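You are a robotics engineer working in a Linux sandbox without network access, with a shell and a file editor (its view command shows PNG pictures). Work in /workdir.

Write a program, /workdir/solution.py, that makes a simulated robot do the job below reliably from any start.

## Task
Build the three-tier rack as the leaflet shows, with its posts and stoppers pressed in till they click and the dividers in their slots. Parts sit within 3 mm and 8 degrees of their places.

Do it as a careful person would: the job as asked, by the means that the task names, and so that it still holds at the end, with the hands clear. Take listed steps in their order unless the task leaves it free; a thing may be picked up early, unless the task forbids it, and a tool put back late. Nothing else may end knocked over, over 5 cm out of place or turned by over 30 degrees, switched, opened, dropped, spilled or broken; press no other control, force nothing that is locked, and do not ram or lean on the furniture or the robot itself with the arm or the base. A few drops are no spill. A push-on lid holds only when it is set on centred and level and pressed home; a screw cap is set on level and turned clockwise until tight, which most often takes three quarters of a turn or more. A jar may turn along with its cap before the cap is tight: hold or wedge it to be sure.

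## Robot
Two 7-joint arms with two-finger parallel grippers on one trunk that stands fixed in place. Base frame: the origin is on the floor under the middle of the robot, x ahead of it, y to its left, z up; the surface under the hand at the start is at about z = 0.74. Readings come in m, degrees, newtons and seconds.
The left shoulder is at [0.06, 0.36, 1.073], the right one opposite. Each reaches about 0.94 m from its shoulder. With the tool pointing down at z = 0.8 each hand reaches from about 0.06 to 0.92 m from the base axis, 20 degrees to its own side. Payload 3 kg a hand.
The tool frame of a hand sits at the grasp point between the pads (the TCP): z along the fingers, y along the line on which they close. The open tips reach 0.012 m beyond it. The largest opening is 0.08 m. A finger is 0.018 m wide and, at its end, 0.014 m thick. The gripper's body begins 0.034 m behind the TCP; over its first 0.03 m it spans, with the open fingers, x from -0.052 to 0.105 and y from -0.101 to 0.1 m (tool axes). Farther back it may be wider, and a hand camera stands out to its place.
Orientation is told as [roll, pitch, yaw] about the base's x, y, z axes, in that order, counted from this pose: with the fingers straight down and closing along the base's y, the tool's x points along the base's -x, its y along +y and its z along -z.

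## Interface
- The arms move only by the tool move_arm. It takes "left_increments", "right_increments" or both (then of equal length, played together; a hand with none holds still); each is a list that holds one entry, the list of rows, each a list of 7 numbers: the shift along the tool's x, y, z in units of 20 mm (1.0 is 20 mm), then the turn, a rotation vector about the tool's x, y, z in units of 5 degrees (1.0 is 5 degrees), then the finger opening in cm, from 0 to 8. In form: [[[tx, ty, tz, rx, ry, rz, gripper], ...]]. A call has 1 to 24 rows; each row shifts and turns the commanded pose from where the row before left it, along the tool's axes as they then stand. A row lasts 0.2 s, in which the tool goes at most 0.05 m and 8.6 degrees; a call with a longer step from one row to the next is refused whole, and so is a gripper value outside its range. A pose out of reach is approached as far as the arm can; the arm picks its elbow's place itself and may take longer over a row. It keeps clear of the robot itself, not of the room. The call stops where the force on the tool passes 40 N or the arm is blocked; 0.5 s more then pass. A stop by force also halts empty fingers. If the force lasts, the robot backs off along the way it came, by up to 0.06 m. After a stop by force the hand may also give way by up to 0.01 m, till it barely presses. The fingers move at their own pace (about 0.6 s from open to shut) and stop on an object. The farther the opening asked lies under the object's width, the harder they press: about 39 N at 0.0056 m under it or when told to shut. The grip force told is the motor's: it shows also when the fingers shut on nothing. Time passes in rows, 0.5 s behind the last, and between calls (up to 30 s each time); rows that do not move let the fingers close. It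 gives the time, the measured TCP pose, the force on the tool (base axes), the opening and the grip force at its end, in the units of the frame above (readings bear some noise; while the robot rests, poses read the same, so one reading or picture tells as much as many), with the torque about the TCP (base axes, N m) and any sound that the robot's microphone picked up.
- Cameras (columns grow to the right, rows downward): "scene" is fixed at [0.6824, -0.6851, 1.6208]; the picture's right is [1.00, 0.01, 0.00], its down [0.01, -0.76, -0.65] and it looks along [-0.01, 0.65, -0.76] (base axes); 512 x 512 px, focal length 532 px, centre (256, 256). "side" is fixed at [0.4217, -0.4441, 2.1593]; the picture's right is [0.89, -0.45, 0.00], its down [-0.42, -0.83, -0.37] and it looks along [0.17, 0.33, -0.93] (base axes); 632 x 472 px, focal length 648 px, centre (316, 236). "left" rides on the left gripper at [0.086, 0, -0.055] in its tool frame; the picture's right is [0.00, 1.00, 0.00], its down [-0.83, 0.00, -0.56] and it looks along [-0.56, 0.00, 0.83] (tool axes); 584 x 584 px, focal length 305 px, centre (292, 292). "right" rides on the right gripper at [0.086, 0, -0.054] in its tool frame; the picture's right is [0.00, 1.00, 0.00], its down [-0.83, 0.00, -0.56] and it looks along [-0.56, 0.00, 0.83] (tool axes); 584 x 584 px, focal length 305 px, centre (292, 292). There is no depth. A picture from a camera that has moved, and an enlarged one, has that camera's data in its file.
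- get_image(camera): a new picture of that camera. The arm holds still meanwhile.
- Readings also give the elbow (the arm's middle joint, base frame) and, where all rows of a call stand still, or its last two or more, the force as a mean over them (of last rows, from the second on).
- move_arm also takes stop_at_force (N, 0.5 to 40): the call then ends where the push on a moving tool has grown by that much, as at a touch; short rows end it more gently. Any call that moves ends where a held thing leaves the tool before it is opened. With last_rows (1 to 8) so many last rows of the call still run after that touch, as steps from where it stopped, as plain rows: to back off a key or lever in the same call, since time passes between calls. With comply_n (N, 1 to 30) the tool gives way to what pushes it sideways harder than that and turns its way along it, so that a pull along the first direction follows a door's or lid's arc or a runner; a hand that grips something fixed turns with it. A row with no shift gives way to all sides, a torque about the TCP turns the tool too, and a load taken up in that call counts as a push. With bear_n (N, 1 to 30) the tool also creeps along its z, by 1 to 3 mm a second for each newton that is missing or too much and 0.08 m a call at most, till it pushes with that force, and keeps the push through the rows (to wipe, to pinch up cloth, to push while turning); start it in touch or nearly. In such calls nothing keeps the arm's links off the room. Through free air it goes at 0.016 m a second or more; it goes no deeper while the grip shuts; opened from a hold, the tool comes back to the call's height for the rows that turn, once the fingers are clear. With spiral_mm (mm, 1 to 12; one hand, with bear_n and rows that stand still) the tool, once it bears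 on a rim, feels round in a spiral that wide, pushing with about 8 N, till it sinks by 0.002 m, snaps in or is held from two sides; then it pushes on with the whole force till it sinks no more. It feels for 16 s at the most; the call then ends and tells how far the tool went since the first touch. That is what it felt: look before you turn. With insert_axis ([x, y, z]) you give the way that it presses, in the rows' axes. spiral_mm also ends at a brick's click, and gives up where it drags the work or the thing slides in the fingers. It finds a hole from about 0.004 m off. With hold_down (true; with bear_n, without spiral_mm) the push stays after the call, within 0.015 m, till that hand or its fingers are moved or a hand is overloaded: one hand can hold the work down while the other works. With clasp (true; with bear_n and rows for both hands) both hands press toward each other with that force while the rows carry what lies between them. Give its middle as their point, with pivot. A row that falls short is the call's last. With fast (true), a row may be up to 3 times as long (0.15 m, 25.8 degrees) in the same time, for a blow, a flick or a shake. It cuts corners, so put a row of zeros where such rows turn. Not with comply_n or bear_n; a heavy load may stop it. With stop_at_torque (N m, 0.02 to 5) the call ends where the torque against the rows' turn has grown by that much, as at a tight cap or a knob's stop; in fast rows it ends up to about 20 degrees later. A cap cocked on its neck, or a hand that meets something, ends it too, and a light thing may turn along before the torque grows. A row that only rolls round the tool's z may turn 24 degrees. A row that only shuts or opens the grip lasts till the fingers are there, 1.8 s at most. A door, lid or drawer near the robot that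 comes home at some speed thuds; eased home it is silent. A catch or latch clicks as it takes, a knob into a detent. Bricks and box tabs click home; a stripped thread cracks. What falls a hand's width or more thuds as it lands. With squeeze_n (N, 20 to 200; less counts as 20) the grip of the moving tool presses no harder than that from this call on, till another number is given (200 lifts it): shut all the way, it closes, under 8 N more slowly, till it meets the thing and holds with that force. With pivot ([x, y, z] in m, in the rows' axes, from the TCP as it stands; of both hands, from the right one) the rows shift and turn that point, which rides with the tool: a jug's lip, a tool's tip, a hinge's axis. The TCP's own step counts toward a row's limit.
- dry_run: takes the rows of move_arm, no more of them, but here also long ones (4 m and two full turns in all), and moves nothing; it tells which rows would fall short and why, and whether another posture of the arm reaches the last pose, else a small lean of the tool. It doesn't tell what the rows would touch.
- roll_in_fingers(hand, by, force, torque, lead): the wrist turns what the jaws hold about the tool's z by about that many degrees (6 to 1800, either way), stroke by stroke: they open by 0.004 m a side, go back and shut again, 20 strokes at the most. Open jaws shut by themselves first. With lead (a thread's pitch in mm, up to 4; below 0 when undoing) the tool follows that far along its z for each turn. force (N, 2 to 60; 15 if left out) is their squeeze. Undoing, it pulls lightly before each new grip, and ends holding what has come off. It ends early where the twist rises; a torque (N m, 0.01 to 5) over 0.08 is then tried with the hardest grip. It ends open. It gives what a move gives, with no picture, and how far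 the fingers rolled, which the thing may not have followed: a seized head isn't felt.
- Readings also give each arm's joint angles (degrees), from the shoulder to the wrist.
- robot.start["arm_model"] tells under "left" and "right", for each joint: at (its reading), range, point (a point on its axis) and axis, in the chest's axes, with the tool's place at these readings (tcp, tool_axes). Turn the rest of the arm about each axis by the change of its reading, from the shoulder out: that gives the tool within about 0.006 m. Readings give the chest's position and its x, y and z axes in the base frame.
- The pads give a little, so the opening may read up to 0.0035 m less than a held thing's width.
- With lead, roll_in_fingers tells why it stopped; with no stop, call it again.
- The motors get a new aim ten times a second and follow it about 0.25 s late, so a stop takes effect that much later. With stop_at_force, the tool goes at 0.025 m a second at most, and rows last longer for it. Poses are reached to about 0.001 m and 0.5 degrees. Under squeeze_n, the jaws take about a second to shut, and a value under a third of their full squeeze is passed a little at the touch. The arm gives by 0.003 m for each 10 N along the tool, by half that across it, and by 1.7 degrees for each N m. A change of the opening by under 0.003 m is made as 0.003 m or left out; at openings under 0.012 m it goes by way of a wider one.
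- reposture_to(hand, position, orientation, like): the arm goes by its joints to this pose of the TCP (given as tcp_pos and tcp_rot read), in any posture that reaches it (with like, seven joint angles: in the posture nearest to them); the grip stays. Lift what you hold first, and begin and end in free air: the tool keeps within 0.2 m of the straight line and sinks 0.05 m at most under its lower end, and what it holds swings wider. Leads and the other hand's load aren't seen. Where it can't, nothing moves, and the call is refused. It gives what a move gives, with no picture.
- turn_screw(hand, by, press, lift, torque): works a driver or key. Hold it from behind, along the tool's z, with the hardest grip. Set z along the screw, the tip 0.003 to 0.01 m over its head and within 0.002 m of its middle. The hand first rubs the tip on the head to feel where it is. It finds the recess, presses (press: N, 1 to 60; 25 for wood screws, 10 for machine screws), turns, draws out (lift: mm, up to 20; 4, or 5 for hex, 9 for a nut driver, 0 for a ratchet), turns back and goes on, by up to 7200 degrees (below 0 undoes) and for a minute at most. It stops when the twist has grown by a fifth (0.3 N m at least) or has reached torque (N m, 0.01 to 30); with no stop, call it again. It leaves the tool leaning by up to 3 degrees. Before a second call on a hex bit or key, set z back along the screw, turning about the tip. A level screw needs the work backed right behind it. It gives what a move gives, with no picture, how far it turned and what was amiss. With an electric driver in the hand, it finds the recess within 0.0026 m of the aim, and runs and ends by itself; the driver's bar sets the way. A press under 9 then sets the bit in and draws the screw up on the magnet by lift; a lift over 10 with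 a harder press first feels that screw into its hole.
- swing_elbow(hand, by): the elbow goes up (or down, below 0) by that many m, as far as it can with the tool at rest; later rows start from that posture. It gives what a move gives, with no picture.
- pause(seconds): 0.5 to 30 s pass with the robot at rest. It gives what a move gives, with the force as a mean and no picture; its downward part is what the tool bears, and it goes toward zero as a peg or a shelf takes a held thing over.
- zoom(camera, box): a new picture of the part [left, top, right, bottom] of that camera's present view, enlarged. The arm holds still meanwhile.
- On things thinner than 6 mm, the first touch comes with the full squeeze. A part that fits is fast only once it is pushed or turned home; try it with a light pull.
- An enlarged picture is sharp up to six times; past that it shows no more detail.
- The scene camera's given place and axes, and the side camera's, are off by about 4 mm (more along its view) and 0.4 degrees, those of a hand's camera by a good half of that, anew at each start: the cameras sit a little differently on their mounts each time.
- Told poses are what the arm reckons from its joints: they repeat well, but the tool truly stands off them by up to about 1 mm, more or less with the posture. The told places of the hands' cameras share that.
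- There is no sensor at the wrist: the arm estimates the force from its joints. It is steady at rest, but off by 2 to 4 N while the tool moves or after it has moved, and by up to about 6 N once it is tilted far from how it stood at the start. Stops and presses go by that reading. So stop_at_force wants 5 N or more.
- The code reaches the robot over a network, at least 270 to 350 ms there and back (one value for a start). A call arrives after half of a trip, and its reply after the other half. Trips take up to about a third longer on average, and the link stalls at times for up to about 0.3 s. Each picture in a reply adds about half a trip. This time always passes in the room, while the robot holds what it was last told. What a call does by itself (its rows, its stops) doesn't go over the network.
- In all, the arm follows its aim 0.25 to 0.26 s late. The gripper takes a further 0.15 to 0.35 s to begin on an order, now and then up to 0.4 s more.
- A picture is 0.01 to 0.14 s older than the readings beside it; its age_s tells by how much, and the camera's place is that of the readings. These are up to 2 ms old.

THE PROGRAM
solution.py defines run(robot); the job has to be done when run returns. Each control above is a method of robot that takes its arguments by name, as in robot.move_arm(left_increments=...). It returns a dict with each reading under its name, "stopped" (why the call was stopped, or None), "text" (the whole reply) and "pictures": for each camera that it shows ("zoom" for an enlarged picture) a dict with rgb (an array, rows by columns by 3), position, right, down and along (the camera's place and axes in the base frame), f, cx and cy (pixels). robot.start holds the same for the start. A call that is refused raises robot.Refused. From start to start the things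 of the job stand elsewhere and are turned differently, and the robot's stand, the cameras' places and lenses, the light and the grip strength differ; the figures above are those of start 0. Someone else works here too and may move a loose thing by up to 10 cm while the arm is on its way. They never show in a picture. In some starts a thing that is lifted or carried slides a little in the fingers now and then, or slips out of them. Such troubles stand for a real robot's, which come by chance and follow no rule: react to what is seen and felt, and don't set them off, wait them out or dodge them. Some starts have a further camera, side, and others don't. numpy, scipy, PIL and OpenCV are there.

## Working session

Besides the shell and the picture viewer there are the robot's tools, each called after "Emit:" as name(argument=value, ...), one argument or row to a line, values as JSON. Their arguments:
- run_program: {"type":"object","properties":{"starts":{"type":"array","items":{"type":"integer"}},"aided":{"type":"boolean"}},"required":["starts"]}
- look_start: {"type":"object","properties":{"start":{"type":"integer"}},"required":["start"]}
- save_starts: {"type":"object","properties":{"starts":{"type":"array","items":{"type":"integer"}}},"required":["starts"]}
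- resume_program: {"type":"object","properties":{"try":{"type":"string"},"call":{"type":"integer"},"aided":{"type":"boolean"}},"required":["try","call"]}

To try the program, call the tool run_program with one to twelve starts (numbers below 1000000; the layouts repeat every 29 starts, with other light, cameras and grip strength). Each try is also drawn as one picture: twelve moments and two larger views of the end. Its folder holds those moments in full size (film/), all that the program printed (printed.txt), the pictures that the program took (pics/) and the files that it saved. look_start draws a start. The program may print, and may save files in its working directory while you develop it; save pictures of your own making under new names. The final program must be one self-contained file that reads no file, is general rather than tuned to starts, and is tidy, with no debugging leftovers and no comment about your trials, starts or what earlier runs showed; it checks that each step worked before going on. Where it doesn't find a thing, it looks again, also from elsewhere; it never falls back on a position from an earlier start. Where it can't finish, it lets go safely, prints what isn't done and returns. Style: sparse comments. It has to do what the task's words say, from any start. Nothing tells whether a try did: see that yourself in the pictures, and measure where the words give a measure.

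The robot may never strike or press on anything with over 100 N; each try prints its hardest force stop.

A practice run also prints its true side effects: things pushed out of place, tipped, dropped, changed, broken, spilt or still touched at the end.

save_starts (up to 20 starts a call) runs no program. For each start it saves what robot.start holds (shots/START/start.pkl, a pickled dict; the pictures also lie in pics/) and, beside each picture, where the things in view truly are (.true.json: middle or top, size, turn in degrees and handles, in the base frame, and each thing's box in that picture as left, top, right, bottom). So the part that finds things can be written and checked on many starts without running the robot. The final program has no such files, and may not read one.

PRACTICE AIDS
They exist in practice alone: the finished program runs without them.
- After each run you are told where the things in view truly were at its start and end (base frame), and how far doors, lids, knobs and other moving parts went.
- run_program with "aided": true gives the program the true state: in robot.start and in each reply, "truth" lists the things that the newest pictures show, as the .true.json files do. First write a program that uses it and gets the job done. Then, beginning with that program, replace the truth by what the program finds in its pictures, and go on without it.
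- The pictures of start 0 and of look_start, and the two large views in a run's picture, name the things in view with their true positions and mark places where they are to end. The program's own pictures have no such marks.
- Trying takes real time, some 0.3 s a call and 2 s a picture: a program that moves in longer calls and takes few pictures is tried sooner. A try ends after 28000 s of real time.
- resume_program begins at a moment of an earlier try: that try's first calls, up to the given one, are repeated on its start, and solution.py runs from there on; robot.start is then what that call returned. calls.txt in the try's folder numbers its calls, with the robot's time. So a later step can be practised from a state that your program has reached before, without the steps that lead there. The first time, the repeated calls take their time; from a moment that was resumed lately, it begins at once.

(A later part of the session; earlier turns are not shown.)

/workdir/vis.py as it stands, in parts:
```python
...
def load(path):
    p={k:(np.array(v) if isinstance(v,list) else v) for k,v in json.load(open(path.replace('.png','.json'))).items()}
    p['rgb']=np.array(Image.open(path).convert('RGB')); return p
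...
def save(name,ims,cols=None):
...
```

Emit:
run_program(
  starts=[23,4,13,17,19,21,22,28],
  aided=true,
)

```text
start 23: the program ran to its end; ended at 46 s after 73 calls; force stops 0; side effects: none; picture: runs/007_start23/film.png
truly, at the start (base frame, m): lavender rack tray middle [0.745, -0.05, 0.769], turned -90.0 degrees; pink rack tray middle [0.783, 0.215, 0.769], turned -90.0 degrees; teal rack tray middle [0.79, -0.315, 0.769], turned -90.0 degrees; yellow divider middle [0.627, -0.24, 0.769], turned -90.0 degrees; yellow divider middle [0.627, -0.292, 0.769], turned -90.0 degrees; yellow divider middle [0.627, -0.344, 0.769], turned -90.0 degrees; yellow divider middle [0.627, -0.396, 0.769], turned -90.0 degrees; white rack post middle [0.59, 0.305, 0.796], turned 180.0 degrees; white rack post middle [0.59, 0.253, 0.796], turned 180.0 degrees; white rack post middle [0.59, 0.201, 0.796], turned 180.0 degrees; white rack post middle [0.59, 0.149, 0.796], turned 180.0 degrees; white rack post middle [0.645, 0.305, 0.796], turned 180.0 degrees; white rack post middle [0.645, 0.253, 0.796], turned 180.0 degrees; white rack post middle [0.645, 0.201, 0.796], turned 180.0 degrees; white rack post middle [0.645, 0.149, 0.796], turned 180.0 degrees; white corner stopper middle [0.562, 0.103, 0.76], turned 8.0 degrees
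truly, at the end (base frame, m): lavender rack tray middle [0.745, -0.05, 0.769], turned -90.0 degrees; pink rack tray middle [0.783, 0.215, 0.769], turned -90.0 degrees; teal rack tray middle [0.79, -0.315, 0.769], turned -90.0 degrees; yellow divider middle [0.627, -0.24, 0.769], turned -90.0 degrees; yellow divider middle [0.627, -0.292, 0.769], turned -90.0 degrees; yellow divider middle [0.627, -0.344, 0.769], turned -90.0 degrees; yellow divider middle [0.627, -0.396, 0.769], turned -90.0 degrees; white rack post middle [0.59, 0.305, 0.796], turned 180.0 degrees; white rack post middle [0.59, 0.253, 0.796], turned 180.0 degrees; white rack post middle [0.59, 0.201, 0.796], turned 180.0 degrees; white rack post middle [0.59, 0.149, 0.796], turned 180.0 degrees; white rack post middle [0.645, 0.305, 0.796], turned 180.0 degrees; white rack post middle [0.645, 0.253, 0.796], turned 180.0 degrees; white rack post middle [0.645, 0.201, 0.796], turned 180.0 degrees; white rack post middle [0.645, 0.149, 0.796], turned 180.0 degrees; white corner stopper middle [0.562, 0.103, 0.76], turned 8.0 degrees
reaches the last pose from here; it does with the tool turne')
    (0.69, np.float64(0.897), 'left hand would fall short: row 8 (row 8: joint 5 at its end (1 is at the shoulder); short by 0.069 m and 12.0 degrees; another posture of the arm reaches the last pose)')
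    (0.7, np.float64(0.907), 'left hand would fall short: row 8 (row 8: joint 5, 7 at its end (1 is at the shoulder); short by 0.059 m and 11.0 degrees; another posture of the arm reaches the last pose)')
    (0.71, np.float64(0.917), 'left hand would fall short: row 8 (row 8: joint 5, 7 at its end (1 is at the shoulder); short by 0.06 m and 11.0 degrees; another posture of the arm reaches the last pose)')
    (0.716, np.float64(0.923), 'left hand would fall short: row 8 (row 8: joint 5, 7 at its end (1 is at the shoulder); short by 0.061 m and 11.0 degrees; another posture of the arm reaches the last pose)')
1.01 -70 -90
    (0.66, np.float64(0.863), 'every row is in reach')
    (0.69, np.float64(0.893), 'every row is in reach')
    (0.7, np.float64(0.903), 'every row is in reach')
    (0.71, np.float64(0.913), 'every row is in reach')
    (0.716, np.float64(0.919), 'every row is in reach')
1.01 -205 60
    (0.66, np.float64(0.883), 'every row is in reach')
    (0.69, np.float64(0.913), 'every row is in reach')
    (0.7, np.float64(0.923), 'every row is in reach')
    (0.71, np.float64(0.933), 'every row is in reach')
    (0.716, np.float64(0.939), 'every row is in reach')
1.01 -205 90
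    (0.66, np.float64(0.867), 'left hand would fall short: row 8 (row 8: joint 5 at its end (1 is at the shoulder); short by 0.022 m and 9.0 degrees; no clear posture reaches the last pose from here; it does with the tool turned by')
    (0.69, np.float64(0.897), 'every row is in reach')
    (0.7, np.float64(0.907), 'every row is in reach')
    (0.71, np.float64(0.917), 'every row is in reach')
    (0.716, np.float64(0.923), 'every row is in reach')
0.77 -205 45
    (0.66, np.float64(0.832), 'every row is in reach')
    (0.69, np.float64(0.863), 'every row is in reach')
    (0.7, np.float64(0.874), 'every row is in reach')
    (0.71, np.float64(0.885), 'every row is in reach')
    (0.716, np.float64(0.891), 'every row is in reach')
0.77 40 45
    (0.66, np.float64(0.656), 'every row is in reach')
    (0.69, np.float64(0.688), 'every row is in reach')
    (0.7, np.float64(0.698), 'every row is in reach')
    (0.71, np.float64(0.708), 'every row is in reach')
    (0.716, np.float64(0.714), 'every row is in reach')

start 4: the program ran to its end; ended at 20 s after 15 calls; force stops 0; side effects: none; picture: runs/007_start4/film.png
truly, at the start (base frame, m): lavender rack tray middle [0.734, -0.05, 0.769], turned -89.0 degrees; pink rack tray middle [0.77, 0.215, 0.769], turned -89.0 degrees; teal rack tray middle [0.853, -0.37, 0.769], turned -5.0 degrees; yellow divider middle [0.618, -0.241, 0.769], turned -89.0 degrees; yellow divider middle [0.619, -0.293, 0.769], turned -89.0 degrees; yellow divider middle [0.619, -0.345, 0.769], turned -89.0 degrees; yellow divider middle [0.62, -0.397, 0.769], turned -89.0 degrees; white rack post middle [0.576, 0.303, 0.796], turned -179.0 degrees; white rack post middle [0.577, 0.251, 0.796], turned -179.0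 degrees; white rack post middle [0.577, 0.199, 0.796], turned -179.0 degrees; white rack post middle [0.578, 0.147, 0.796], turned -179.0 degrees; white rack post middle [0.631, 0.304, 0.796], turned -179.0 degrees; white rack post middle [0.632, 0.252, 0.796], turned -179.0 degrees; white rack post middle [0.632, 0.2, 0.796], turned -179.0 degrees; white rack post middle [0.633, 0.148, 0.796], turned -179.0 degrees; white corner stopper middle [0.63, -0.196, 0.76], turned -64.0 degrees
truly, at the end (base frame, m): lavender rack tray middle [0.734, -0.05, 0.769], turned -89.0 degrees; pink rack tray middle [0.77, 0.215, 0.769], turned -89.0 degrees; teal rack tray middle [0.853, -0.37, 0.769], turned -5.0 degrees; yellow divider middle [0.618, -0.241, 0.769], turned -89.0 degrees; yellow divider middle [0.619, -0.293, 0.769], turned -89.0 degrees; yellow divider middle [0.619, -0.345, 0.769], turned -89.0 degrees; yellow divider middle [0.62, -0.397, 0.769], turned -89.0 degrees; white rack post middle [0.576, 0.303, 0.796], turned -179.0 degrees; white rack post middle [0.577, 0.251, 0.796], turned -179.0 degrees; white rack post middle [0.577, 0.199, 0.796], turned -179.0 degrees; white rack post middle [0.578, 0.147, 0.796], turned -179.0 degrees; white rack post middle [0.631, 0.304, 0.796], turned -179.0 degrees; white rack post middle [0.632, 0.252, 0.796], turned -179.0 degrees; white rack post middle [0.632, 0.2, 0.796], turned -179.0 degrees; white rack post middle [0.633, 0.148, 0.796], turned -179.0 degrees; white corner stopper middle [0.63, -0.196, 0.76], turned -64.0 degrees
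None [(array([0.56, 0.2 , 1.1 , 0.  , 0.  , 0.  ]), [0.5595, 0.1994, 1.1002], [8.5, -5.2, 9.0, 120.2, 0.9, 65.0, 17.1]), (array([ 0.56, -0.26,  1.1 ,  0.  ,  0.  ,  0.  ]), [0.5594, -0.2604, 1.0998], [6.6, -7.7, 4.5, 123.2, 0.7, 64.5, 10.8])]
None [(array([  0.672,   0.215,   0.947,   0.   ,   0.   , -15.   ]), [0.6712, 0.2143, 0.9481], [7.8, 16.9, 5.8, 120.3, -10.2, 28.6, 21.4]), (array([  0.755,  -0.37 ,   0.947,   0.   ,   0.   , -15.   ]), [0.754, -0.3694, 0.9472], [-0.9, 26.6, 0.1, 105.2, 0.5, 33.4, -1.2])]
None [(array([  0.73 ,   0.229,   0.965, -90.   ,   0.   ,   0.   ]), [0.73, 0.2285, 0.9649], [-6.8, 31.1, 21.5, 92.9, -12.9, 58.6, -71.5]), (array([ 0.813, -0.384,  0.965, 90.   ,  0.   ,  0.   ]), [0.8132, -0.3836, 0.9647], [-11.6, 45.3, 15.0, 67.7, -11.3, 68.7, -86.6])]
None [(array([   0.661,    0.203,    0.953, -170.   ,    0.   ,   25.   ]), [0.6607, 0.2027, 0.9535], [-11.2, 16.0, 25.5, 124.4, -43.7, 23.3, -120.2]), (array([  0.744,  -0.358,   0.953, 170.   ,   0.   ,  25.   ]), [0.7436, -0.3574, 0.9526], [-23.5, 25.1, 23.9, 113.0, -34.5, 22.3, -144.3])]
None [(array([  0.45,   0.45,   1.1 , -90.  ,   0.  ,   0.  ]), [0.4493, 0.4501, 1.1008], [-25.9, -28.1, 11.5, 141.9, 6.1, 65.6, -107.8]), (array([ 6.610e-01, -3.700e-02,  1.013e+00,  1.700e+02,  0.000e+00,
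        2.500e+01]), [0.6615, -0.0374, 1.0122], [4.1, 21.4, 29.0, 106.8, -40.7, 41.8, -112.1])]

start 13: the program ran to its end; ended at 19 s after 15 calls; force stops 0; side effects: none; picture: runs/007_start13/film.png
truly, at the start (base frame, m): lavender rack tray middle [0.805, -0.123, 0.769], turned -92.0 degrees; pink rack tray middle [0.788, 0.148, 0.769], turned -89.0 degrees; teal rack tray middle [0.801, -0.381, 0.769], turned -89.0 degrees; yellow divider middle [0.637, -0.308, 0.769], turned -89.0 degrees; yellow divider middle [0.638, -0.36, 0.769], turned -89.0 degrees; yellow divider middle [0.638, -0.412, 0.769], turned -89.0 degrees; yellow divider middle [0.639, -0.464, 0.769], turned -89.0 degrees; white rack post middle [0.594, 0.236, 0.796], turned -179.0 degrees; white rack post middle [0.595, 0.184, 0.796], turned -179.0 degrees; white rack post middle [0.595, 0.132, 0.796], turned -179.0 degrees; white rack post middle [0.596, 0.08, 0.796], turned -179.0 degrees; white rack post middle [0.649, 0.237, 0.796], turned -179.0 degrees; white rack post middle [0.65, 0.185, 0.796], turned -179.0 degrees; white rack post middle [0.65, 0.133, 0.796], turned -179.0 degrees; white rack post middle [0.651, 0.081, 0.796], turned -179.0 degrees; white corner stopper middle [0.61, 0.041, 0.76], turned -94.0 degrees
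truly, at the end (base frame, m): lavender rack tray middle [0.805, -0.123, 0.769], turned -92.0 degrees; pink rack tray middle [0.788, 0.148, 0.769], turned -89.0 degrees; teal rack tray middle [0.801, -0.381, 0.769], turned -89.0 degrees; yellow divider middle [0.637, -0.308, 0.769], turned -89.0 degrees; yellow divider middle [0.638, -0.36, 0.769], turned -89.0 degrees; yellow divider middle [0.638, -0.412, 0.769], turned -89.0 degrees; yellow divider middle [0.639, -0.464, 0.769], turned -89.0 degrees; white rack post middle [0.594, 0.236, 0.796], turned -179.0 degrees; white rack post middle [0.595, 0.184, 0.796], turned -179.0 degrees; white rack post middle [0.595, 0.132, 0.796], turned -179.0 degrees; white rack post middle [0.596, 0.08, 0.796], turned -179.0 degrees; white rack post middle [0.649, 0.237, 0.796], turned -179.0 degrees; white rack post middle [0.65, 0.185, 0.796], turned -179.0 degrees; white rack post middle [0.65, 0.133, 0.796], turned -179.0 degrees; white rack post middle [0.651, 0.081, 0.796], turned -179.0 degrees; white corner stopper middle [0.61, 0.041, 0.76], turned -94.0 degrees
None [(array([0.56, 0.2 , 1.1 , 0.  , 0.  , 0.  ]), [0.5602, 0.2004, 1.1001], [15.9, -5.1, 1.7, 120.2, 0.3, 64.9, 17.4]), (array([ 0.56, -0.26,  1.1 ,  0.  ,  0.  ,  0.  ]), [0.5597, -0.2599, 1.0992], [7.9, -7.7, 3.3, 123.2, 0.4, 64.5, 11.2])]
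None [(array([  0.69 ,   0.148,   0.947,   0.   ,   0.   , -15.   ]), [0.6895, 0.1479, 0.9478], [18.2, 22.2, 0.9, 111.7, -9.5, 32.3, 26.7]), (array([  0.703,  -0.381,   0.947,   0.   ,   0.   , -15.   ]), [0.7019, -0.3815, 0.9476], [-0.1, 18.8, -1.9, 117.5, 2.1, 28.9, -3.4])]
None [(array([  0.748,   0.162,   0.965, -90.   ,   0.   ,   0.   ]), [0.748, 0.1613, 0.9655], [1.8, 37.3, 18.8, 82.1, -12.6, 63.1, -67.4]), (array([ 0.761, -0.395,  0.965, 90.   ,  0.   ,  0.   ]), [0.7609, -0.3959, 0.9647], [-12.6, 33.6, 12.2, 87.0, -8.0, 60.5, -88.3])]
None [(array([ 6.79e-01,  1.36e-01,  9.53e-01, -1.70e+02,  0.00e+00,  2.50e+01]), [0.6787, 0.1354, 0.9533], [-1.7, 21.5, 23.0, 115.7, -44.5, 28.7, -115.1]), (array([  0.692,  -0.369,   0.953, 170.   ,   0.   ,  25.   ]), [0.6913, -0.3694, 0.9534], [-22.6, 16.7, 20.3, 125.0, -30.2, 16.3, -147.0])]
None [(array([  0.45,   0.45,   1.1 , -90.  ,   0.  ,   0.  ]), [0.4506, 0.449, 1.1005], [-19.2, -27.3, 5.8, 141.7, 2.8, 65.6, -105.4]), (array([ 7.320e-01, -1.100e-01,  1.013e+00,  1.700e+02,  0.000e+00,
        2.500e+01]), [0.7335, -0.1126, 1.0124], [1.3, 25.6, 23.1, 100.5, -36.6, 39.2, -123.7])]

start 17: the program ran to its end; ended at 19 s after 15 calls; force stops 0; side effects: none; picture: runs/007_start17/film.png
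truly, at the start (base frame, m): lavender rack tray middle [0.703, -0.024, 0.769], turned -92.0 degrees; pink rack tray middle [0.85, 0.276, 0.769], turned 5.0 degrees; teal rack tray middle [0.843, -0.383, 0.769], turned 15.0 degrees; yellow divider middle [0.636, -0.243, 0.769], turned -89.0 degrees; yellow divider middle [0.636, -0.295, 0.769], turned -89.0 degrees; yellow divider middle [0.637, -0.347, 0.769], turned -89.0 degrees; yellow divider middle [0.637, -0.399, 0.769], turned -89.0 degrees; white rack post middle [0.593, 0.302, 0.796], turned -179.0 degrees; white rack post middle [0.594, 0.25, 0.796], turned -179.0 degrees; white rack post middle [0.594, 0.198, 0.796], turned -179.0 degrees; white rack post middle [0.595, 0.146, 0.796], turned -179.0 degrees; white rack post middle [0.648, 0.303, 0.796], turned -179.0 degrees; white rack post middle [0.649, 0.251, 0.796], turned -179.0 degrees; white rack post middle [0.649, 0.199, 0.796], turned -179.0 degrees; white rack post middle [0.65, 0.147, 0.796], turned -179.0 degrees; white corner stopper middle [0.859, 0.033, 0.76], turned 75.0 degrees
truly, at the end (base frame, m): lavender rack tray middle [0.703, -0.024, 0.769], turned -92.0 degrees; pink rack tray middle [0.85, 0.276, 0.769], turned 5.0 degrees; teal rack tray middle [0.843, -0.383, 0.769], turned 15.0 degrees; yellow divider middle [0.636, -0.243, 0.769], turned -89.0 degrees; yellow divider middle [0.636, -0.295, 0.769], turned -89.0 degrees; yellow divider middle [0.637, -0.347, 0.769], turned -89.0 degrees; yellow divider middle [0.637, -0.399, 0.769], turned -89.0 degrees; white rack post middle [0.593, 0.302, 0.796], turned -179.0 degrees; white rack post middle [0.594, 0.25, 0.796], turned -179.0 degrees; white rack post middle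 [0.594, 0.198, 0.796], turned -179.0 degrees; white rack post middle [0.595, 0.146, 0.796], turned -179.0 degrees; white rack post middle [0.648, 0.303, 0.796], turned -179.0 degrees; white rack post middle [0.649, 0.251, 0.796], turned -179.0 degrees; white rack post middle [0.649, 0.199, 0.796], turned -179.0 degrees; white rack post middle [0.65, 0.147, 0.796], turned -179.0 degrees; white corner stopper middle [0.859, 0.033, 0.76], turned 75.0 degrees
None [(array([0.56, 0.2 , 1.1 , 0.  , 0.  , 0.  ]), [0.5602, 0.2001, 1.1], [8.2, -5.0, 9.3, 120.0, 0.9, 65.1, 17.1]), (array([ 0.56, -0.26,  1.1 ,  0.  ,  0.  ,  0.  ]), [0.5599, -0.2603, 1.1003], [9.1, -7.7, 2.0, 123.1, 0.4, 64.5, 10.9])]
None [(array([  0.752,   0.276,   0.947,   0.   ,   0.   , -15.   ]), [0.7513, 0.2758, 0.9469], [3.6, 27.0, 3.8, 104.6, -6.4, 34.0, 11.6]), (array([  0.745,  -0.383,   0.947,   0.   ,   0.   , -15.   ]), [0.7442, -0.3826, 0.9472], [0.3, 24.9, -2.3, 107.9, 3.0, 32.1, -4.2])]
None [(array([  0.81 ,   0.29 ,   0.965, -90.   ,   0.   ,   0.   ]), [0.8106, 0.29, 0.9648], [-7.6, 45.8, 19.9, 68.0, -15.0, 68.6, -77.9]), (array([ 0.803, -0.397,  0.965, 90.   ,  0.   ,  0.   ]), [0.8028, -0.3965, 0.9658], [-11.5, 42.3, 12.6, 72.3, -9.1, 66.4, -88.4])]
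None [(array([   0.741,    0.264,    0.953, -170.   ,    0.   ,   25.   ]), [0.7416, 0.2645, 0.9529], [-17.3, 26.4, 26.4, 110.6, -41.7, 26.4, -131.1]), (array([  0.734,  -0.371,   0.953, 170.   ,   0.   ,  25.   ]), [0.7336, -0.3709, 0.953], [-22.6, 23.1, 21.3, 115.7, -32.2, 20.2, -146.6])]
None [(array([  0.45,   0.45,   1.1 , -90.  ,   0.  ,   0.  ]), [0.4502, 0.4502, 1.0999], [-30.9, -28.4, 15.9, 141.7, 8.5, 65.9, -110.2]), (array([ 6.300e-01, -1.100e-02,  1.013e+00,  1.700e+02,  0.000e+00,
        2.500e+01]), [0.6309, -0.011, 1.0128], [8.2, 19.1, 28.0, 109.2, -40.7, 42.2, -108.5])]

start 19: the program ran to its end; ended at 18 s after 15 calls; force stops 0; side effects: none; picture: runs/007_start19/film.png
truly, at the start (base frame, m): lavender rack tray middle [0.74, 0.04, 0.769], turned -120.0 degrees; pink rack tray middle [0.785, 0.326, 0.769], turned 80.0 degrees; teal rack tray middle [0.79, -0.265, 0.769], turned -90.0 degrees; yellow divider middle [0.627, -0.19, 0.769], turned -90.0 degrees; yellow divider middle [0.627, -0.242, 0.769], turned -90.0 degrees; yellow divider middle [0.627, -0.294, 0.769], turned -90.0 degrees; yellow divider middle [0.627, -0.346, 0.769], turned -90.0 degrees; white rack post middle [0.59, 0.355, 0.796], turned 180.0 degrees; white rack post middle [0.59, 0.303, 0.796], turned 180.0 degrees; white rack post middle [0.59, 0.251, 0.796], turned 180.0 degrees; white rack post middle [0.59, 0.199, 0.796], turned 180.0 degrees; white rack post middle [0.645, 0.355, 0.796], turned 180.0 degrees; white rack post middle [0.645, 0.303, 0.796], turned 180.0 degrees; white rack post middle [0.645, 0.251, 0.796], turned 180.0 degrees; white rack post middle [0.645, 0.199, 0.796], turned 180.0 degrees; white corner stopper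 middle [0.523, -0.097, 0.751], turned 178.0 degrees
truly, at the end (base frame, m): lavender rack tray middle [0.74, 0.04, 0.769], turned -120.0 degrees; pink rack tray middle [0.785, 0.326, 0.769], turned 80.0 degrees; teal rack tray middle [0.79, -0.265, 0.769], turned -90.0 degrees; yellow divider middle [0.627, -0.19, 0.769], turned -90.0 degrees; yellow divider middle [0.627, -0.242, 0.769], turned -90.0 degrees; yellow divider middle [0.627, -0.294, 0.769], turned -90.0 degrees; yellow divider middle [0.627, -0.346, 0.769], turned -90.0 degrees; white rack post middle [0.59, 0.355, 0.796], turned 180.0 degrees; white rack post middle [0.59, 0.303, 0.796], turned 180.0 degrees; white rack post middle [0.59, 0.251, 0.796], turned 180.0 degrees; white rack post middle [0.59, 0.199, 0.796], turned 180.0 degrees; white rack post middle [0.645, 0.355, 0.796], turned 180.0 degrees; white rack post middle [0.645, 0.303, 0.796], turned 180.0 degrees; white rack post middle [0.645, 0.251, 0.796], turned 180.0 degrees; white rack post middle [0.645, 0.199, 0.796], turned 180.0 degrees; white corner stopper middle [0.523, -0.097, 0.751], turned 178.0 degrees
None [(array([0.56, 0.2 , 1.1 , 0.  , 0.  , 0.  ]), [0.5592, 0.2008, 1.1], [11.2, -5.3, 6.4, 120.4, 0.5, 64.8, 17.4]), (array([ 0.56, -0.26,  1.1 ,  0.  ,  0.  ,  0.  ]), [0.5606, -0.2602, 1.0996], [11.1, -7.5, 0.1, 123.0, 0.2, 64.6, 11.1])]
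None [(array([  0.687,   0.326,   0.947,   0.   ,   0.   , -15.   ]), [0.6861, 0.3262, 0.947], [2.9, 16.7, 0.2, 120.9, -1.4, 27.8, 4.1]), (array([  0.692,  -0.265,   0.947,   0.   ,   0.   , -15.   ]), [0.6916, -0.2655, 0.9474], [10.1, 18.4, -1.4, 118.1, -4.1, 29.1, 12.2])]
None [(array([  0.745,   0.34 ,   0.965, -90.   ,   0.   ,   0.   ]), [0.7449, 0.3402, 0.9651], [-10.4, 30.5, 14.5, 92.4, -8.7, 58.1, -83.5]), (array([ 0.75 , -0.279,  0.965, 90.   ,  0.   ,  0.   ]), [0.7496, -0.2795, 0.965], [-5.2, 32.4, 14.6, 89.2, -9.1, 59.8, -78.1])]
None [(array([   0.676,    0.314,    0.953, -170.   ,    0.   ,   25.   ]), [0.6753, 0.3136, 0.9527], [-17.4, 14.7, 20.1, 127.2, -34.7, 17.2, -137.6]), (array([  0.681,  -0.253,   0.953, 170.   ,   0.   ,  25.   ]), [0.6802, -0.253, 0.9521], [-10.4, 16.6, 19.3, 123.7, -38.6, 20.6, -129.0])]
None [(array([  0.45,   0.45,   1.1 , -90.  ,   0.  ,   0.  ]), [0.4493, 0.4498, 1.1003], [-24.1, -27.9, 9.9, 141.9, 5.4, 65.6, -107.5]), (array([6.670e-01, 5.300e-02, 1.013e+00, 1.700e+02, 0.000e+00, 2.500e+01]), [0.6673, 0.0521, 1.0112], [16.6, 30.7, 25.0, 91.8, -41.6, 49.7, -108.3])]

start 21: the program ran to its end; ended at 19 s after 15 calls; force stops 0; side effects: none; picture: runs/007_start21/film.png
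truly, at the start (base frame, m): lavender rack tray middle [0.876, -0.106, 0.769], turned 170.0 degrees; pink rack tray middle [0.883, 0.215, 0.769], turned -90.0 degrees; teal rack tray middle [0.928, -0.371, 0.769], turned -175.0 degrees; yellow divider middle [0.727, -0.24, 0.769], turned -90.0 degrees; yellow divider middle [0.727, -0.292, 0.769], turned -90.0 degrees; yellow divider middle [0.727, -0.344, 0.769], turned -90.0 degrees; yellow divider middle [0.727, -0.396, 0.769], turned -90.0 degrees; white rack post middle [0.69, 0.305, 0.796], turned -180.0 degrees; white rack post middle [0.69, 0.253, 0.796], turned 180.0 degrees; white rack post middle [0.69, 0.201, 0.796], turned 180.0 degrees; white rack post middle [0.69, 0.149, 0.796], turned 180.0 degrees; white rack post middle [0.745, 0.305, 0.796], turned -180.0 degrees; white rack post middle [0.745, 0.253, 0.796], turned -180.0 degrees; white rack post middle [0.745, 0.201, 0.796], turned -180.0 degrees; white rack post middle [0.745, 0.149, 0.796], turned -180.0 degrees; white corner stopper middle [0.735, 0.115, 0.76], turned -6.0 degrees
truly, at the end (base frame, m): lavender rack tray middle [0.876, -0.106, 0.769], turned 170.0 degrees; pink rack tray middle [0.883, 0.215, 0.769], turned -90.0 degrees; teal rack tray middle [0.928, -0.371, 0.769], turned -175.0 degrees; yellow divider middle [0.727, -0.24, 0.769], turned -90.0 degrees; yellow divider middle [0.727, -0.292, 0.769], turned -90.0 degrees; yellow divider middle [0.727, -0.344, 0.769], turned -90.0 degrees; yellow divider middle [0.727, -0.396, 0.769], turned -90.0 degrees; white rack post middle [0.69, 0.305, 0.796], turned -180.0 degrees; white rack post middle [0.69, 0.253, 0.796], turned 180.0 degrees; white rack post middle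 [0.69, 0.201, 0.796], turned 180.0 degrees; white rack post middle [0.69, 0.149, 0.796], turned 180.0 degrees; white rack post middle [0.745, 0.305, 0.796], turned -180.0 degrees; white rack post middle [0.745, 0.253, 0.796], turned -180.0 degrees; white rack post middle [0.745, 0.201, 0.796], turned -180.0 degrees; white rack post middle [0.745, 0.149, 0.796], turned -180.0 degrees; white corner stopper middle [0.735, 0.115, 0.76], turned -6.0 degrees
None [(array([0.56, 0.2 , 1.1 , 0.  , 0.  , 0.  ]), [0.5598, 0.2001, 1.0988], [10.6, -5.2, 6.9, 120.4, 0.6, 64.7, 17.4]), (array([ 0.56, -0.26,  1.1 ,  0.  ,  0.  ,  0.  ]), [0.5603, -0.2598, 1.0999], [6.9, -7.7, 4.2, 123.0, 0.7, 64.7, 10.9])]
None [(array([  0.785,   0.215,   0.947,   0.   ,   0.   , -15.   ]), [0.7848, 0.2156, 0.9463], [9.1, 34.0, 3.0, 92.8, -7.4, 38.8, 16.8]), (array([  0.83 ,  -0.371,   0.947,   0.   ,   0.   , -15.   ]), [0.8289, -0.3712, 0.9453], [-0.9, 39.4, 0.0, 83.8, 0.2, 42.0, -1.0])]
None [(array([  0.813,   0.234,   0.965, -90.   ,   0.   ,   0.   ]), [0.8133, 0.2342, 0.9655], [-2.6, 48.6, 19.8, 63.1, -15.7, 70.8, -73.8]), (array([ 0.823, -0.383,  0.965, 90.   ,  0.   ,  0.   ]), [0.8224, -0.3838, 0.9644], [-11.4, 47.6, 15.5, 64.0, -12.0, 69.8, -86.6])]
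None [(array([   0.774,    0.203,    0.953, -170.   ,    0.   ,   25.   ]), [0.7738, 0.2029, 0.9528], [-9.5, 33.2, 25.5, 99.3, -42.8, 33.1, -127.6]), (array([  0.819,  -0.359,   0.953, 170.   ,   0.   ,  25.   ]), [0.8176, -0.3589, 0.9525], [-20.6, 36.9, 24.0, 94.4, -35.0, 29.9, -146.6])]
None [(array([  0.45,   0.45,   1.1 , -90.  ,   0.  ,   0.  ]), [0.4498, 0.4499, 1.0999], [-28.0, -28.2, 13.4, 141.9, 7.1, 65.6, -108.9]), (array([ 8.030e-01, -9.300e-02,  1.013e+00,  1.700e+02,  0.000e+00,
        2.500e+01]), [0.8039, -0.0938, 1.0112], [3.8, 39.5, 24.1, 79.2, -38.6, 47.5, -127.2])]

start 22: the program ran to its end; ended at 21 s after 15 calls; force stops 0; side effects: none; picture: runs/007_start22/film.png
truly, at the start (base frame, m): lavender rack tray middle [0.745, -0.15, 0.769], turned -90.0 degrees; pink rack tray middle [0.783, 0.115, 0.769], turned -90.0 degrees; teal rack tray middle [0.828, -0.475, 0.769], turned -172.0 degrees; yellow divider middle [0.627, -0.34, 0.769], turned -90.0 degrees; yellow divider middle [0.627, -0.392, 0.769], turned -90.0 degrees; yellow divider middle [0.627, -0.444, 0.769], turned -90.0 degrees; yellow divider middle [0.627, -0.496, 0.769], turned -90.0 degrees; white rack post middle [0.59, 0.205, 0.796], turned 180.0 degrees; white rack post middle [0.59, 0.153, 0.796], turned 180.0 degrees; white rack post middle [0.59, 0.101, 0.796], turned 180.0 degrees; white rack post middle [0.59, 0.049, 0.796], turned 180.0 degrees; white rack post middle [0.645, 0.205, 0.796], turned 180.0 degrees; white rack post middle [0.645, 0.153, 0.796], turned 180.0 degrees; white rack post middle [0.645, 0.101, 0.796], turned 180.0 degrees; white rack post middle [0.645, 0.049, 0.796], turned 180.0 degrees; white corner stopper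 middle [0.894, -0.142, 0.75], turned -30.0 degrees
truly, at the end (base frame, m): lavender rack tray middle [0.745, -0.15, 0.769], turned -90.0 degrees; pink rack tray middle [0.783, 0.115, 0.769], turned -90.0 degrees; teal rack tray middle [0.828, -0.475, 0.769], turned -172.0 degrees; yellow divider middle [0.627, -0.34, 0.769], turned -90.0 degrees; yellow divider middle [0.627, -0.392, 0.769], turned -90.0 degrees; yellow divider middle [0.627, -0.444, 0.769], turned -90.0 degrees; yellow divider middle [0.627, -0.496, 0.769], turned -90.0 degrees; white rack post middle [0.59, 0.205, 0.796], turned 180.0 degrees; white rack post middle [0.59, 0.153, 0.796], turned 180.0 degrees; white rack post middle [0.59, 0.101, 0.796], turned 180.0 degrees; white rack post middle [0.59, 0.049, 0.796], turned 180.0 degrees; white rack post middle [0.645, 0.205, 0.796], turned 180.0 degrees; white rack post middle [0.645, 0.153, 0.796], turned 180.0 degrees; white rack post middle [0.645, 0.101, 0.796], turned 180.0 degrees; white rack post middle [0.645, 0.049, 0.796], turned 180.0 degrees; white corner stopper middle [0.894, -0.142, 0.75], turned -30.0 degrees
None [(array([0.56, 0.2 , 1.1 , 0.  , 0.  , 0.  ]), [0.5597, 0.2004, 1.1005], [10.9, -5.2, 6.6, 120.2, 0.6, 65.1, 17.2]), (array([ 0.56, -0.26,  1.1 ,  0.  ,  0.  ,  0.  ]), [0.5605, -0.2598, 1.0999], [6.2, -7.6, 5.0, 123.0, 0.7, 64.6, 10.8])]
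None [(array([  0.685,   0.115,   0.947,   0.   ,   0.   , -15.   ]), [0.684, 0.1154, 0.9471], [16.6, 23.3, 5.7, 110.1, -14.2, 33.5, 32.4]), (array([  0.73 ,  -0.475,   0.947,   0.   ,   0.   , -15.   ]), [0.7301, -0.4735, 0.9463], [-7.4, 24.4, -2.6, 108.9, 6.6, 32.1, -14.5])]
None [(array([  0.743,   0.129,   0.965, -90.   ,   0.   ,   0.   ]), [0.7424, 0.1298, 0.9647], [1.0, 39.0, 23.6, 80.5, -16.4, 64.2, -63.0]), (array([ 0.788, -0.489,  0.965, 90.   ,  0.   ,  0.   ]), [0.7883, -0.4874, 0.9643], [-17.7, 41.4, 11.2, 73.9, -8.2, 65.7, -95.9])]
None [(array([ 6.74e-01,  1.03e-01,  9.53e-01, -1.70e+02,  0.00e+00,  2.50e+01]), [0.6733, 0.1035, 0.9524], [-2.7, 23.7, 27.8, 113.2, -48.0, 32.3, -110.6]), (array([  0.719,  -0.463,   0.953, 170.   ,   0.   ,  25.   ]), [0.7194, -0.4613, 0.9525], [-32.7, 22.4, 23.2, 117.9, -26.0, 17.8, -159.7])]
None [(array([  0.45,   0.45,   1.1 , -90.  ,   0.  ,   0.  ]), [0.4516, 0.4493, 1.1005], [-24.6, -27.4, 10.6, 141.3, 5.3, 65.9, -107.7]), (array([ 6.720e-01, -1.370e-01,  1.013e+00,  1.700e+02,  0.000e+00,
        2.500e+01]), [0.6725, -0.1383, 1.0125], [-5.0, 14.8, 27.3, 116.2, -36.2, 33.6, -122.2])]

start 28: the program ran to its end; ended at 21 s after 15 calls; force stops 0; side effects: none; picture: runs/007_start28/film.png
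truly, at the start (base frame, m): lavender rack tray middle [0.862, 0.063, 0.769], turned -39.0 degrees; pink rack tray middle [0.883, 0.333, 0.769], turned -92.0 degrees; teal rack tray middle [0.875, -0.197, 0.769], turned -92.0 degrees; yellow divider middle [0.714, -0.118, 0.769], turned -92.0 degrees; yellow divider middle [0.713, -0.17, 0.769], turned -92.0 degrees; yellow divider middle [0.711, -0.222, 0.769], turned -92.0 degrees; yellow divider middle [0.71, -0.274, 0.769], turned -92.0 degrees; white rack post middle [0.692, 0.428, 0.796], turned 178.0 degrees; white rack post middle [0.691, 0.376, 0.796], turned 178.0 degrees; white rack post middle [0.689, 0.324, 0.796], turned 178.0 degrees; white rack post middle [0.688, 0.272, 0.796], turned 178.0 degrees; white rack post middle [0.747, 0.426, 0.796], turned 178.0 degrees; white rack post middle [0.746, 0.374, 0.796], turned 178.0 degrees; white rack post middle [0.744, 0.322, 0.796], turned 178.0 degrees; white rack post middle [0.743, 0.27, 0.796], turned 178.0 degrees; white corner stopper middle [0.683, 0.202, 0.76], turned -19.0 degrees
truly, at the end (base frame, m): lavender rack tray middle [0.862, 0.063, 0.769], turned -39.0 degrees; pink rack tray middle [0.883, 0.333, 0.769], turned -92.0 degrees; teal rack tray middle [0.875, -0.197, 0.769], turned -92.0 degrees; yellow divider middle [0.714, -0.118, 0.769], turned -92.0 degrees; yellow divider middle [0.713, -0.17, 0.769], turned -92.0 degrees; yellow divider middle [0.711, -0.222, 0.769], turned -92.0 degrees; yellow divider middle [0.71, -0.274, 0.769], turned -92.0 degrees; white rack post middle [0.692, 0.428, 0.796], turned 178.0 degrees; white rack post middle [0.691, 0.376, 0.796], turned 178.0 degrees; white rack post middle [0.689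, 0.324, 0.796], turned 178.0 degrees; white rack post middle [0.688, 0.272, 0.796], turned 178.0 degrees; white rack post middle [0.747, 0.426, 0.796], turned 178.0 degrees; white rack post middle [0.746, 0.374, 0.796], turned 178.0 degrees; white rack post middle [0.744, 0.322, 0.796], turned 178.0 degrees; white rack post middle [0.743, 0.27, 0.796], turned 178.0 degrees; white corner stopper middle [0.683, 0.202, 0.76], turned -19.0 degrees
None [(array([0.56, 0.2 , 1.1 , 0.  , 0.  , 0.  ]), [0.5598, 0.1995, 1.0996], [-29.8, -7.2, 46.0, 120.0, 5.5, 65.3, 13.6]), (array([ 0.56, -0.26,  1.1 ,  0.  ,  0.  ,  0.  ]), [0.5596, -0.2596, 1.1004], [12.8, -7.8, -1.4, 123.2, -0.2, 64.5, 11.5])]
None [(array([  0.785,   0.333,   0.947,   0.   ,   0.   , -15.   ]), [0.7848, 0.3332, 0.9465], [-25.3, 36.3, 32.1, 95.9, -28.9, 40.2, 19.2]), (array([  0.777,  -0.197,   0.947,   0.   ,   0.   , -15.   ]), [0.7767, -0.1963, 0.9474], [14.4, 33.3, -1.3, 93.9, -4.4, 38.3, 16.4])]
None [(array([  0.823,   0.347,   0.965, -90.   ,   0.   ,   0.   ]), [0.8228, 0.3476, 0.9648], [-24.1, 55.0, 44.1, 62.3, -36.4, 75.2, -74.6]), (array([ 0.81 , -0.216,  0.965, 90.   ,  0.   ,  0.   ]), [0.8102, -0.2142, 0.9657], [1.2, 48.3, 16.2, 62.5, -12.6, 71.0, -73.8])]
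None [(array([   0.774,    0.321,    0.953, -170.   ,    0.   ,   25.   ]), [0.7734, 0.3203, 0.9532], [-43.5, 42.3, 54.2, 102.4, -64.5, 39.0, -126.8]), (array([  0.766,  -0.185,   0.953, 170.   ,   0.   ,  25.   ]), [0.7657, -0.1835, 0.9545], [-4.5, 31.7, 21.6, 100.3, -40.5, 32.2, -126.7])]
None [(array([  0.45,   0.45,   1.1 , -90.  ,   0.  ,   0.  ]), [0.4498, 0.4501, 1.1002], [-136.7, 42.6, 132.6, 140.1, -31.5, 74.2, -76.1]), (array([7.680e-01, 6.300e-02, 1.013e+00, 1.700e+02, 0.000e+00, 2.500e+01]), [0.7678, 0.0626, 1.0134], [20.6, 49.4, 22.7, 60.7, -40.6, 59.1, -119.1])]
```

```bash
cd /workdir; ls runs; cut -c1-330 runs/007_start23/printed.txt
```

```text
003_start0
004_start23
005_start23
006_start23
007_start13
007_start17
007_start19
007_start21
007_start22
007_start23
007_start28
007_start4
None [(array([0.56, 0.2 , 1.1 , 0.  , 0.  , 0.  ]), [0.5593, 0.2001, 1.1001], [9.8, -5.2, 7.8, 120.2, 0.8, 65.0, 17.1]), (array([ 0.56, -0.26,  1.1 ,  0.  ,  0.  ,  0.  ]), [0.5606, -0.2584, 1.1], [8.8, -7.5, 2.6, 122.9, 0.4, 64.6, 11.2])]
None [(array([  0.685,   0.215,   0.947,   0.   ,   0.   , -15.   ]), [0.6843, 0.2152, 0.9466], [8.9, 18.7, 4.5, 117.6, -9.5, 29.5, 20.6]), (array([  0.692,  -0.315,   0.947,   0.   ,   0.   , -15.   ]), [0.6918, -0.3141, 0.9471], [4.9, 17.4, -0.7, 119.8, -2.0, 27.8, 6.0])]
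None [(array([  0.743,   0.229,   0.965, -90.   ,   0.   ,   0.   ]), [0.7423, 0.2291, 0.9647], [-5.9, 33.3, 20.8, 89.1, -13.1, 60.2, -71.9]), (array([ 0.75 , -0.329,  0.965, 90.   ,  0.   ,  0.   ]), [0.7499, -0.3282, 0.9657], [-9.0, 31.4, 14.2, 90.7, -8.8, 58.9, -82.4])]
None [(array([   0.674,    0.203,    0.953, -170.   ,    0.   ,   25.   ]), [0.6731, 0.2033, 0.9524], [-10.9, 17.9, 25.1, 122.0, -43.5, 24.0, -121.0]), (array([  0.681,  -0.303,   0.953, 170.   ,   0.   ,  25.   ]), [0.6815, -0.3031, 0.9531], [-15.7, 15.7, 19.6, 125.6, -35.6, 18.3, -135.7])]
None [(array([  0.45,   0.45,   1.1 , -90.  ,   0.  ,   0.  ]), [0.4493, 0.4497, 1.1002], [-26.0, -28.1, 11.7, 142.0, 6.2, 65.6, -108.4]), (array([ 6.720e-01, -3.700e-02,  1.013e+00,  1.700e+02,  0.000e+00,
        2.500e+01]), [0.673, -0.0377, 1.0116], [7.0, 22.5, 25.5, 104.7, -39.7, 41.8, -113.4])]
None [(array([0.5 , 0.4 , 1.05, 0.  , 0.  , 0.  ]), [0.5006, 0.3999, 1.05], [-38.9, -19.6, 32.3, 139.6, 12.1, 58.0, -14.5]), (array([ 0.45, -0.5 ,  1.1 ,  0.  ,  0.  ,  0.  ]), [0.4497, -0.5007, 1.0995], [-20.6, -24.5, 0.7, 139.6, 0.2, 65.0, -19.9])]
{'stopped': None, 'text': 'every row is in reach', 'every row is in reach': '', 'truth': [{'name': 'lavender rack tray', 'centre': [0.745, -0.05, 0.769], 'size': [0.219, 0.159, 0.04], 'yaw': -90.0, 'tilt': 0, 'foot_top_z': [0.749, 0.789]}, {'name': 'pink rack tray', 'centre': [0.783, 0.215, 0.769], 'size': [0.219, 0.159, 0.04], 
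0.85 -25 0
    (0.66, np.float64(0.748), 'every row is in reach')
    (0.69, np.float64(0.778), 'every row is in reach')
    (0.7, np.float64(0.788), 'every row is in reach')
    (0.71, np.float64(0.798), 'every row is in reach')
    (0.716, np.float64(0.804), 'every row is in reach')
0.85 -25 -30
    (0.66, np.float64(0.834), 'every row is in reach')
    (0.69, np.float64(0.865), 'every row is in reach')
    (0.7, np.float64(0.875), 'every row is in reach')
    (0.71, np.float64(0.885), 'every row is in reach')
    (0.716, np.float64(0.891), 'every row is in reach')
0.85 -25 -45
    (0.66, np.float64(0.854), 'every row is in reach')
    (0.69, np.float64(0.885), 'every row is in reach')
    (0.7, np.float64(0.895), 'every row is in reach')
    (0.71, np.float64(0.905), 'every row is in reach')
    (0.716, np.float64(0.911), 'every row is in reach')
1.01 -25 -45
    (0.66, np.float64(0.869), 'every row is in reach')
    (0.69, np.float64(0.899), 'every row is in reach')
    (0.7, np.float64(0.909), 'every row is in reach')
    (0.71, np.float64(0.919), 'every row is in reach')
    (0.716, np.float64(0.925), 'every row is in reach')
1.01 -25 -70
    (0.66, np.float64(0.881), 'every row is in reach')
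    (0.69, np.float64(0.911), 'every row is in reach')
    (0.7, np.float64(0.921), 'every row is in reach')
    (0.71, np.float64(0.931), 'every row is in reach')
    (0.716, np.float64(0.937), 'every row is in reach')
1.01 -25 -90
    (0.66, np.float64(0.867), 'left hand would fall short: row 8 (row 8: joint 5, 7 at its end (1 is at the shoulder); short by 0.067 m and 13.0 degrees; no clear posture reaches the last pose from here; it does with the tool turne')
    (0.69, np.float64(0.897), 'left hand would fall short: row 8 (row 8: joint 5 at its end (1 is at the shoulder); short by 0.069 m and 12.0 degrees; another posture of the arm reaches the last pose)')
    (0.7, np.float64(0.907), 'left hand would fall short: row 8 (row 8: joint 5, 7 at its end (1 is at the shoulder); short by 0.059 m and 11.0 degrees; another posture of the arm reaches the last pose)')
    (0.71, np.float64(0.917), 'left hand would fall short: row 8 (row 8: joint 5, 7 at its end (1 is at the shoulder); short by 0.06 m and 11.0 degrees; another posture of the arm reaches the last pose)')
    (0.716, np.float64(0.923), 'left hand would fall short: row 8 (row 8: joint 5, 7 at its end (1 is at the shoulder); short by 0.061 m and 11.0 degrees; another posture of the arm reaches the last pose)')
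1.01 -70 -90
    (0.66, np.float64(0.863), 'every row is in reach')
    (0.69, np.float64(0.893), 'every row is in reach')
    (0.7, np.float64(0.903), 'every row is in reach')
    (0.71, np.float64(0.913), 'every row is in reach')
    (0.716, np.float64(0.919), 'every row is in reach')
1.01 -205 60
    (0.66, np.float64(0.883), 'every row is in reach')
    (0.69, np.float64(0.913), 'every row is in reach')
    (0.7, np.float64(0.923), 'every row is in reach')
    (0.71, np.float64(0.933), 'every row is in reach')
    (0.716, np.float64(0.939), 'every row is in reach')
1.01 -205 90
    (0.66, np.float64(0.867), 'left hand would fall short: row 8 (row 8: joint 5 at its end (1 is at the shoulder); short by 0.022 m and 9.0 degrees; no clear posture reaches the last pose from here; it does with the tool turned by')
    (0.69, np.float64(0.897), 'every row is in reach')
    (0.7, np.float64(0.907), 'every row is in reach')
    (0.71, np.float64(0.917), 'every row is in reach')
    (0.716, np.float64(0.923), 'every row is in reach')
0.77 -205 45
    (0.66, np.float64(0.832), 'every row is in reach')
    (0.69, np.float64(0.863), 'every row is in reach')
    (0.7, np.float64(0.874), 'every row is in reach')
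    (0.71, np.float64(0.885), 'every row is in reach')
    (0.716, np.float64(0.891), 'every row is in reach')
0.77 40 45
    (0.66, np.float64(0.656), 'every row is in reach')
    (0.69, np.float64(0.688), 'every row is in reach')
    (0.7, np.float64(0.698), 'every row is in reach')
    (0.71, np.float64(0.708), 'every row is in reach')
    (0.716, np.float64(0.714), 'every row is in reach')
```

View /workdir/pics/a.png

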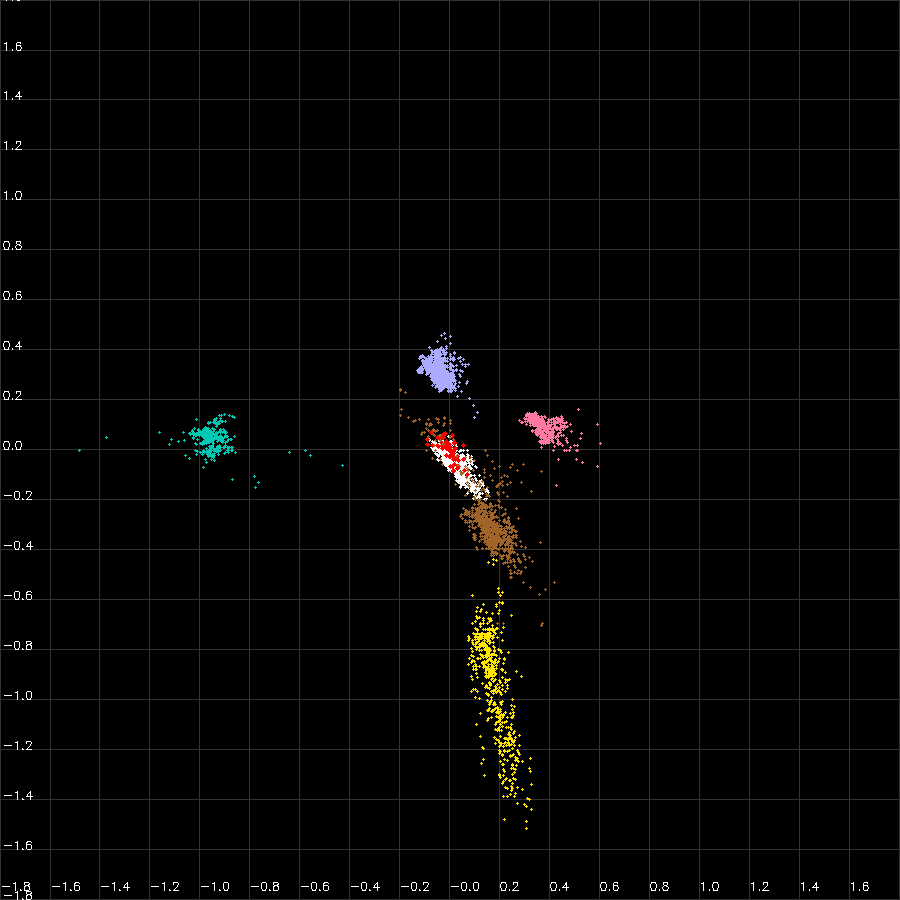

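```bash
cd /workdir; mkdir -p src
cat > t1.py <<'E'
from vis import *
import glob
ims=[]
for s,ks in((4,(1,5,6)),(13,(0,2,7)),(19,(0,4,5)),(22,(1,8,6))):
    F=[f for f in sorted(glob.glob(f'runs/007_start{s}/pics/*.png')) if '000_' not in f]
    for k in ks:
        p=load(F[k]); im=cv2.GaussianBlur(p['rgb'].astype(np.float32),(0,0),0.7)+4
        u=np.log(im[...,0]/im[...,1]);v=np.log(im[...,2]/im[...,1])
        wood=(v<-0.2)&(v+1.5*u>-0.3)&(u>0.03)&(im[...,1]>50)
        print(s,k,'palm',u[565:,200:400].mean().round(2),v[565:,200:400].mean().round(2),'wood',np.median(u[wood]).round(2),np.median(v[wood]).round(2),np.median(im[wood],0))
        w=np.clip((v-u+0.8)*255,0,255).astype(np.uint8)
        ims+= [cv2.resize(p['rgb'],(330,330),interpolation=cv2.INTER_AREA),cv2.resize(cv2.applyColorMap(w,cv2.COLORMAP_TURBO)[...,::-1],(330,330),interpolation=cv2.INTER_AREA)]
save('pics/a.png',ims,6)
E
python3 t1.py
```

```text
4 1 palm -0.01 0.03 wood 0.22 -0.28 [134.84442 107.81673  80.4183 ]
4 5 palm 0.02 0.04 wood 0.2 -0.27 [138.91551 112.20327  83.52766]
4 6 palm -0.08 0.07 wood 0.2 -0.26 [95.47528  81.10574  62.225708]
13 0 palm 0.06 -0.09 wood 0.29 -0.41 [115.75242   88.81219   59.053062]
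13 2 palm 0.11 -0.13 wood 0.27 -0.38 [105.74532  81.09755  55.39241]
13 7 palm -0.01 -0.05 wood 0.22 -0.36 [123.472   100.35913  70.38573]
19 0 palm 0.03 -0.07 wood 0.24 -0.39 [153.89908 121.85562  82.82185]
19 4 palm -0.07 0.01 wood 0.17 -0.34 [120.724815 101.41791   71.096306]
19 5 palm 0.04 -0.09 wood 0.18 -0.38 [127.77016  106.492096  71.19499 ]
22 1 palm -0.03 0.04 wood 0.14 -0.27 [123.325806 108.451324  82.836525]
22 8 palm -0.18 0.11 wood 0.11 -0.27 [113.69754 102.12862  77.05576]
22 6 palm -0.13 0.09 wood 0.12 -0.26 [116.31482  103.22163   78.253365]
```

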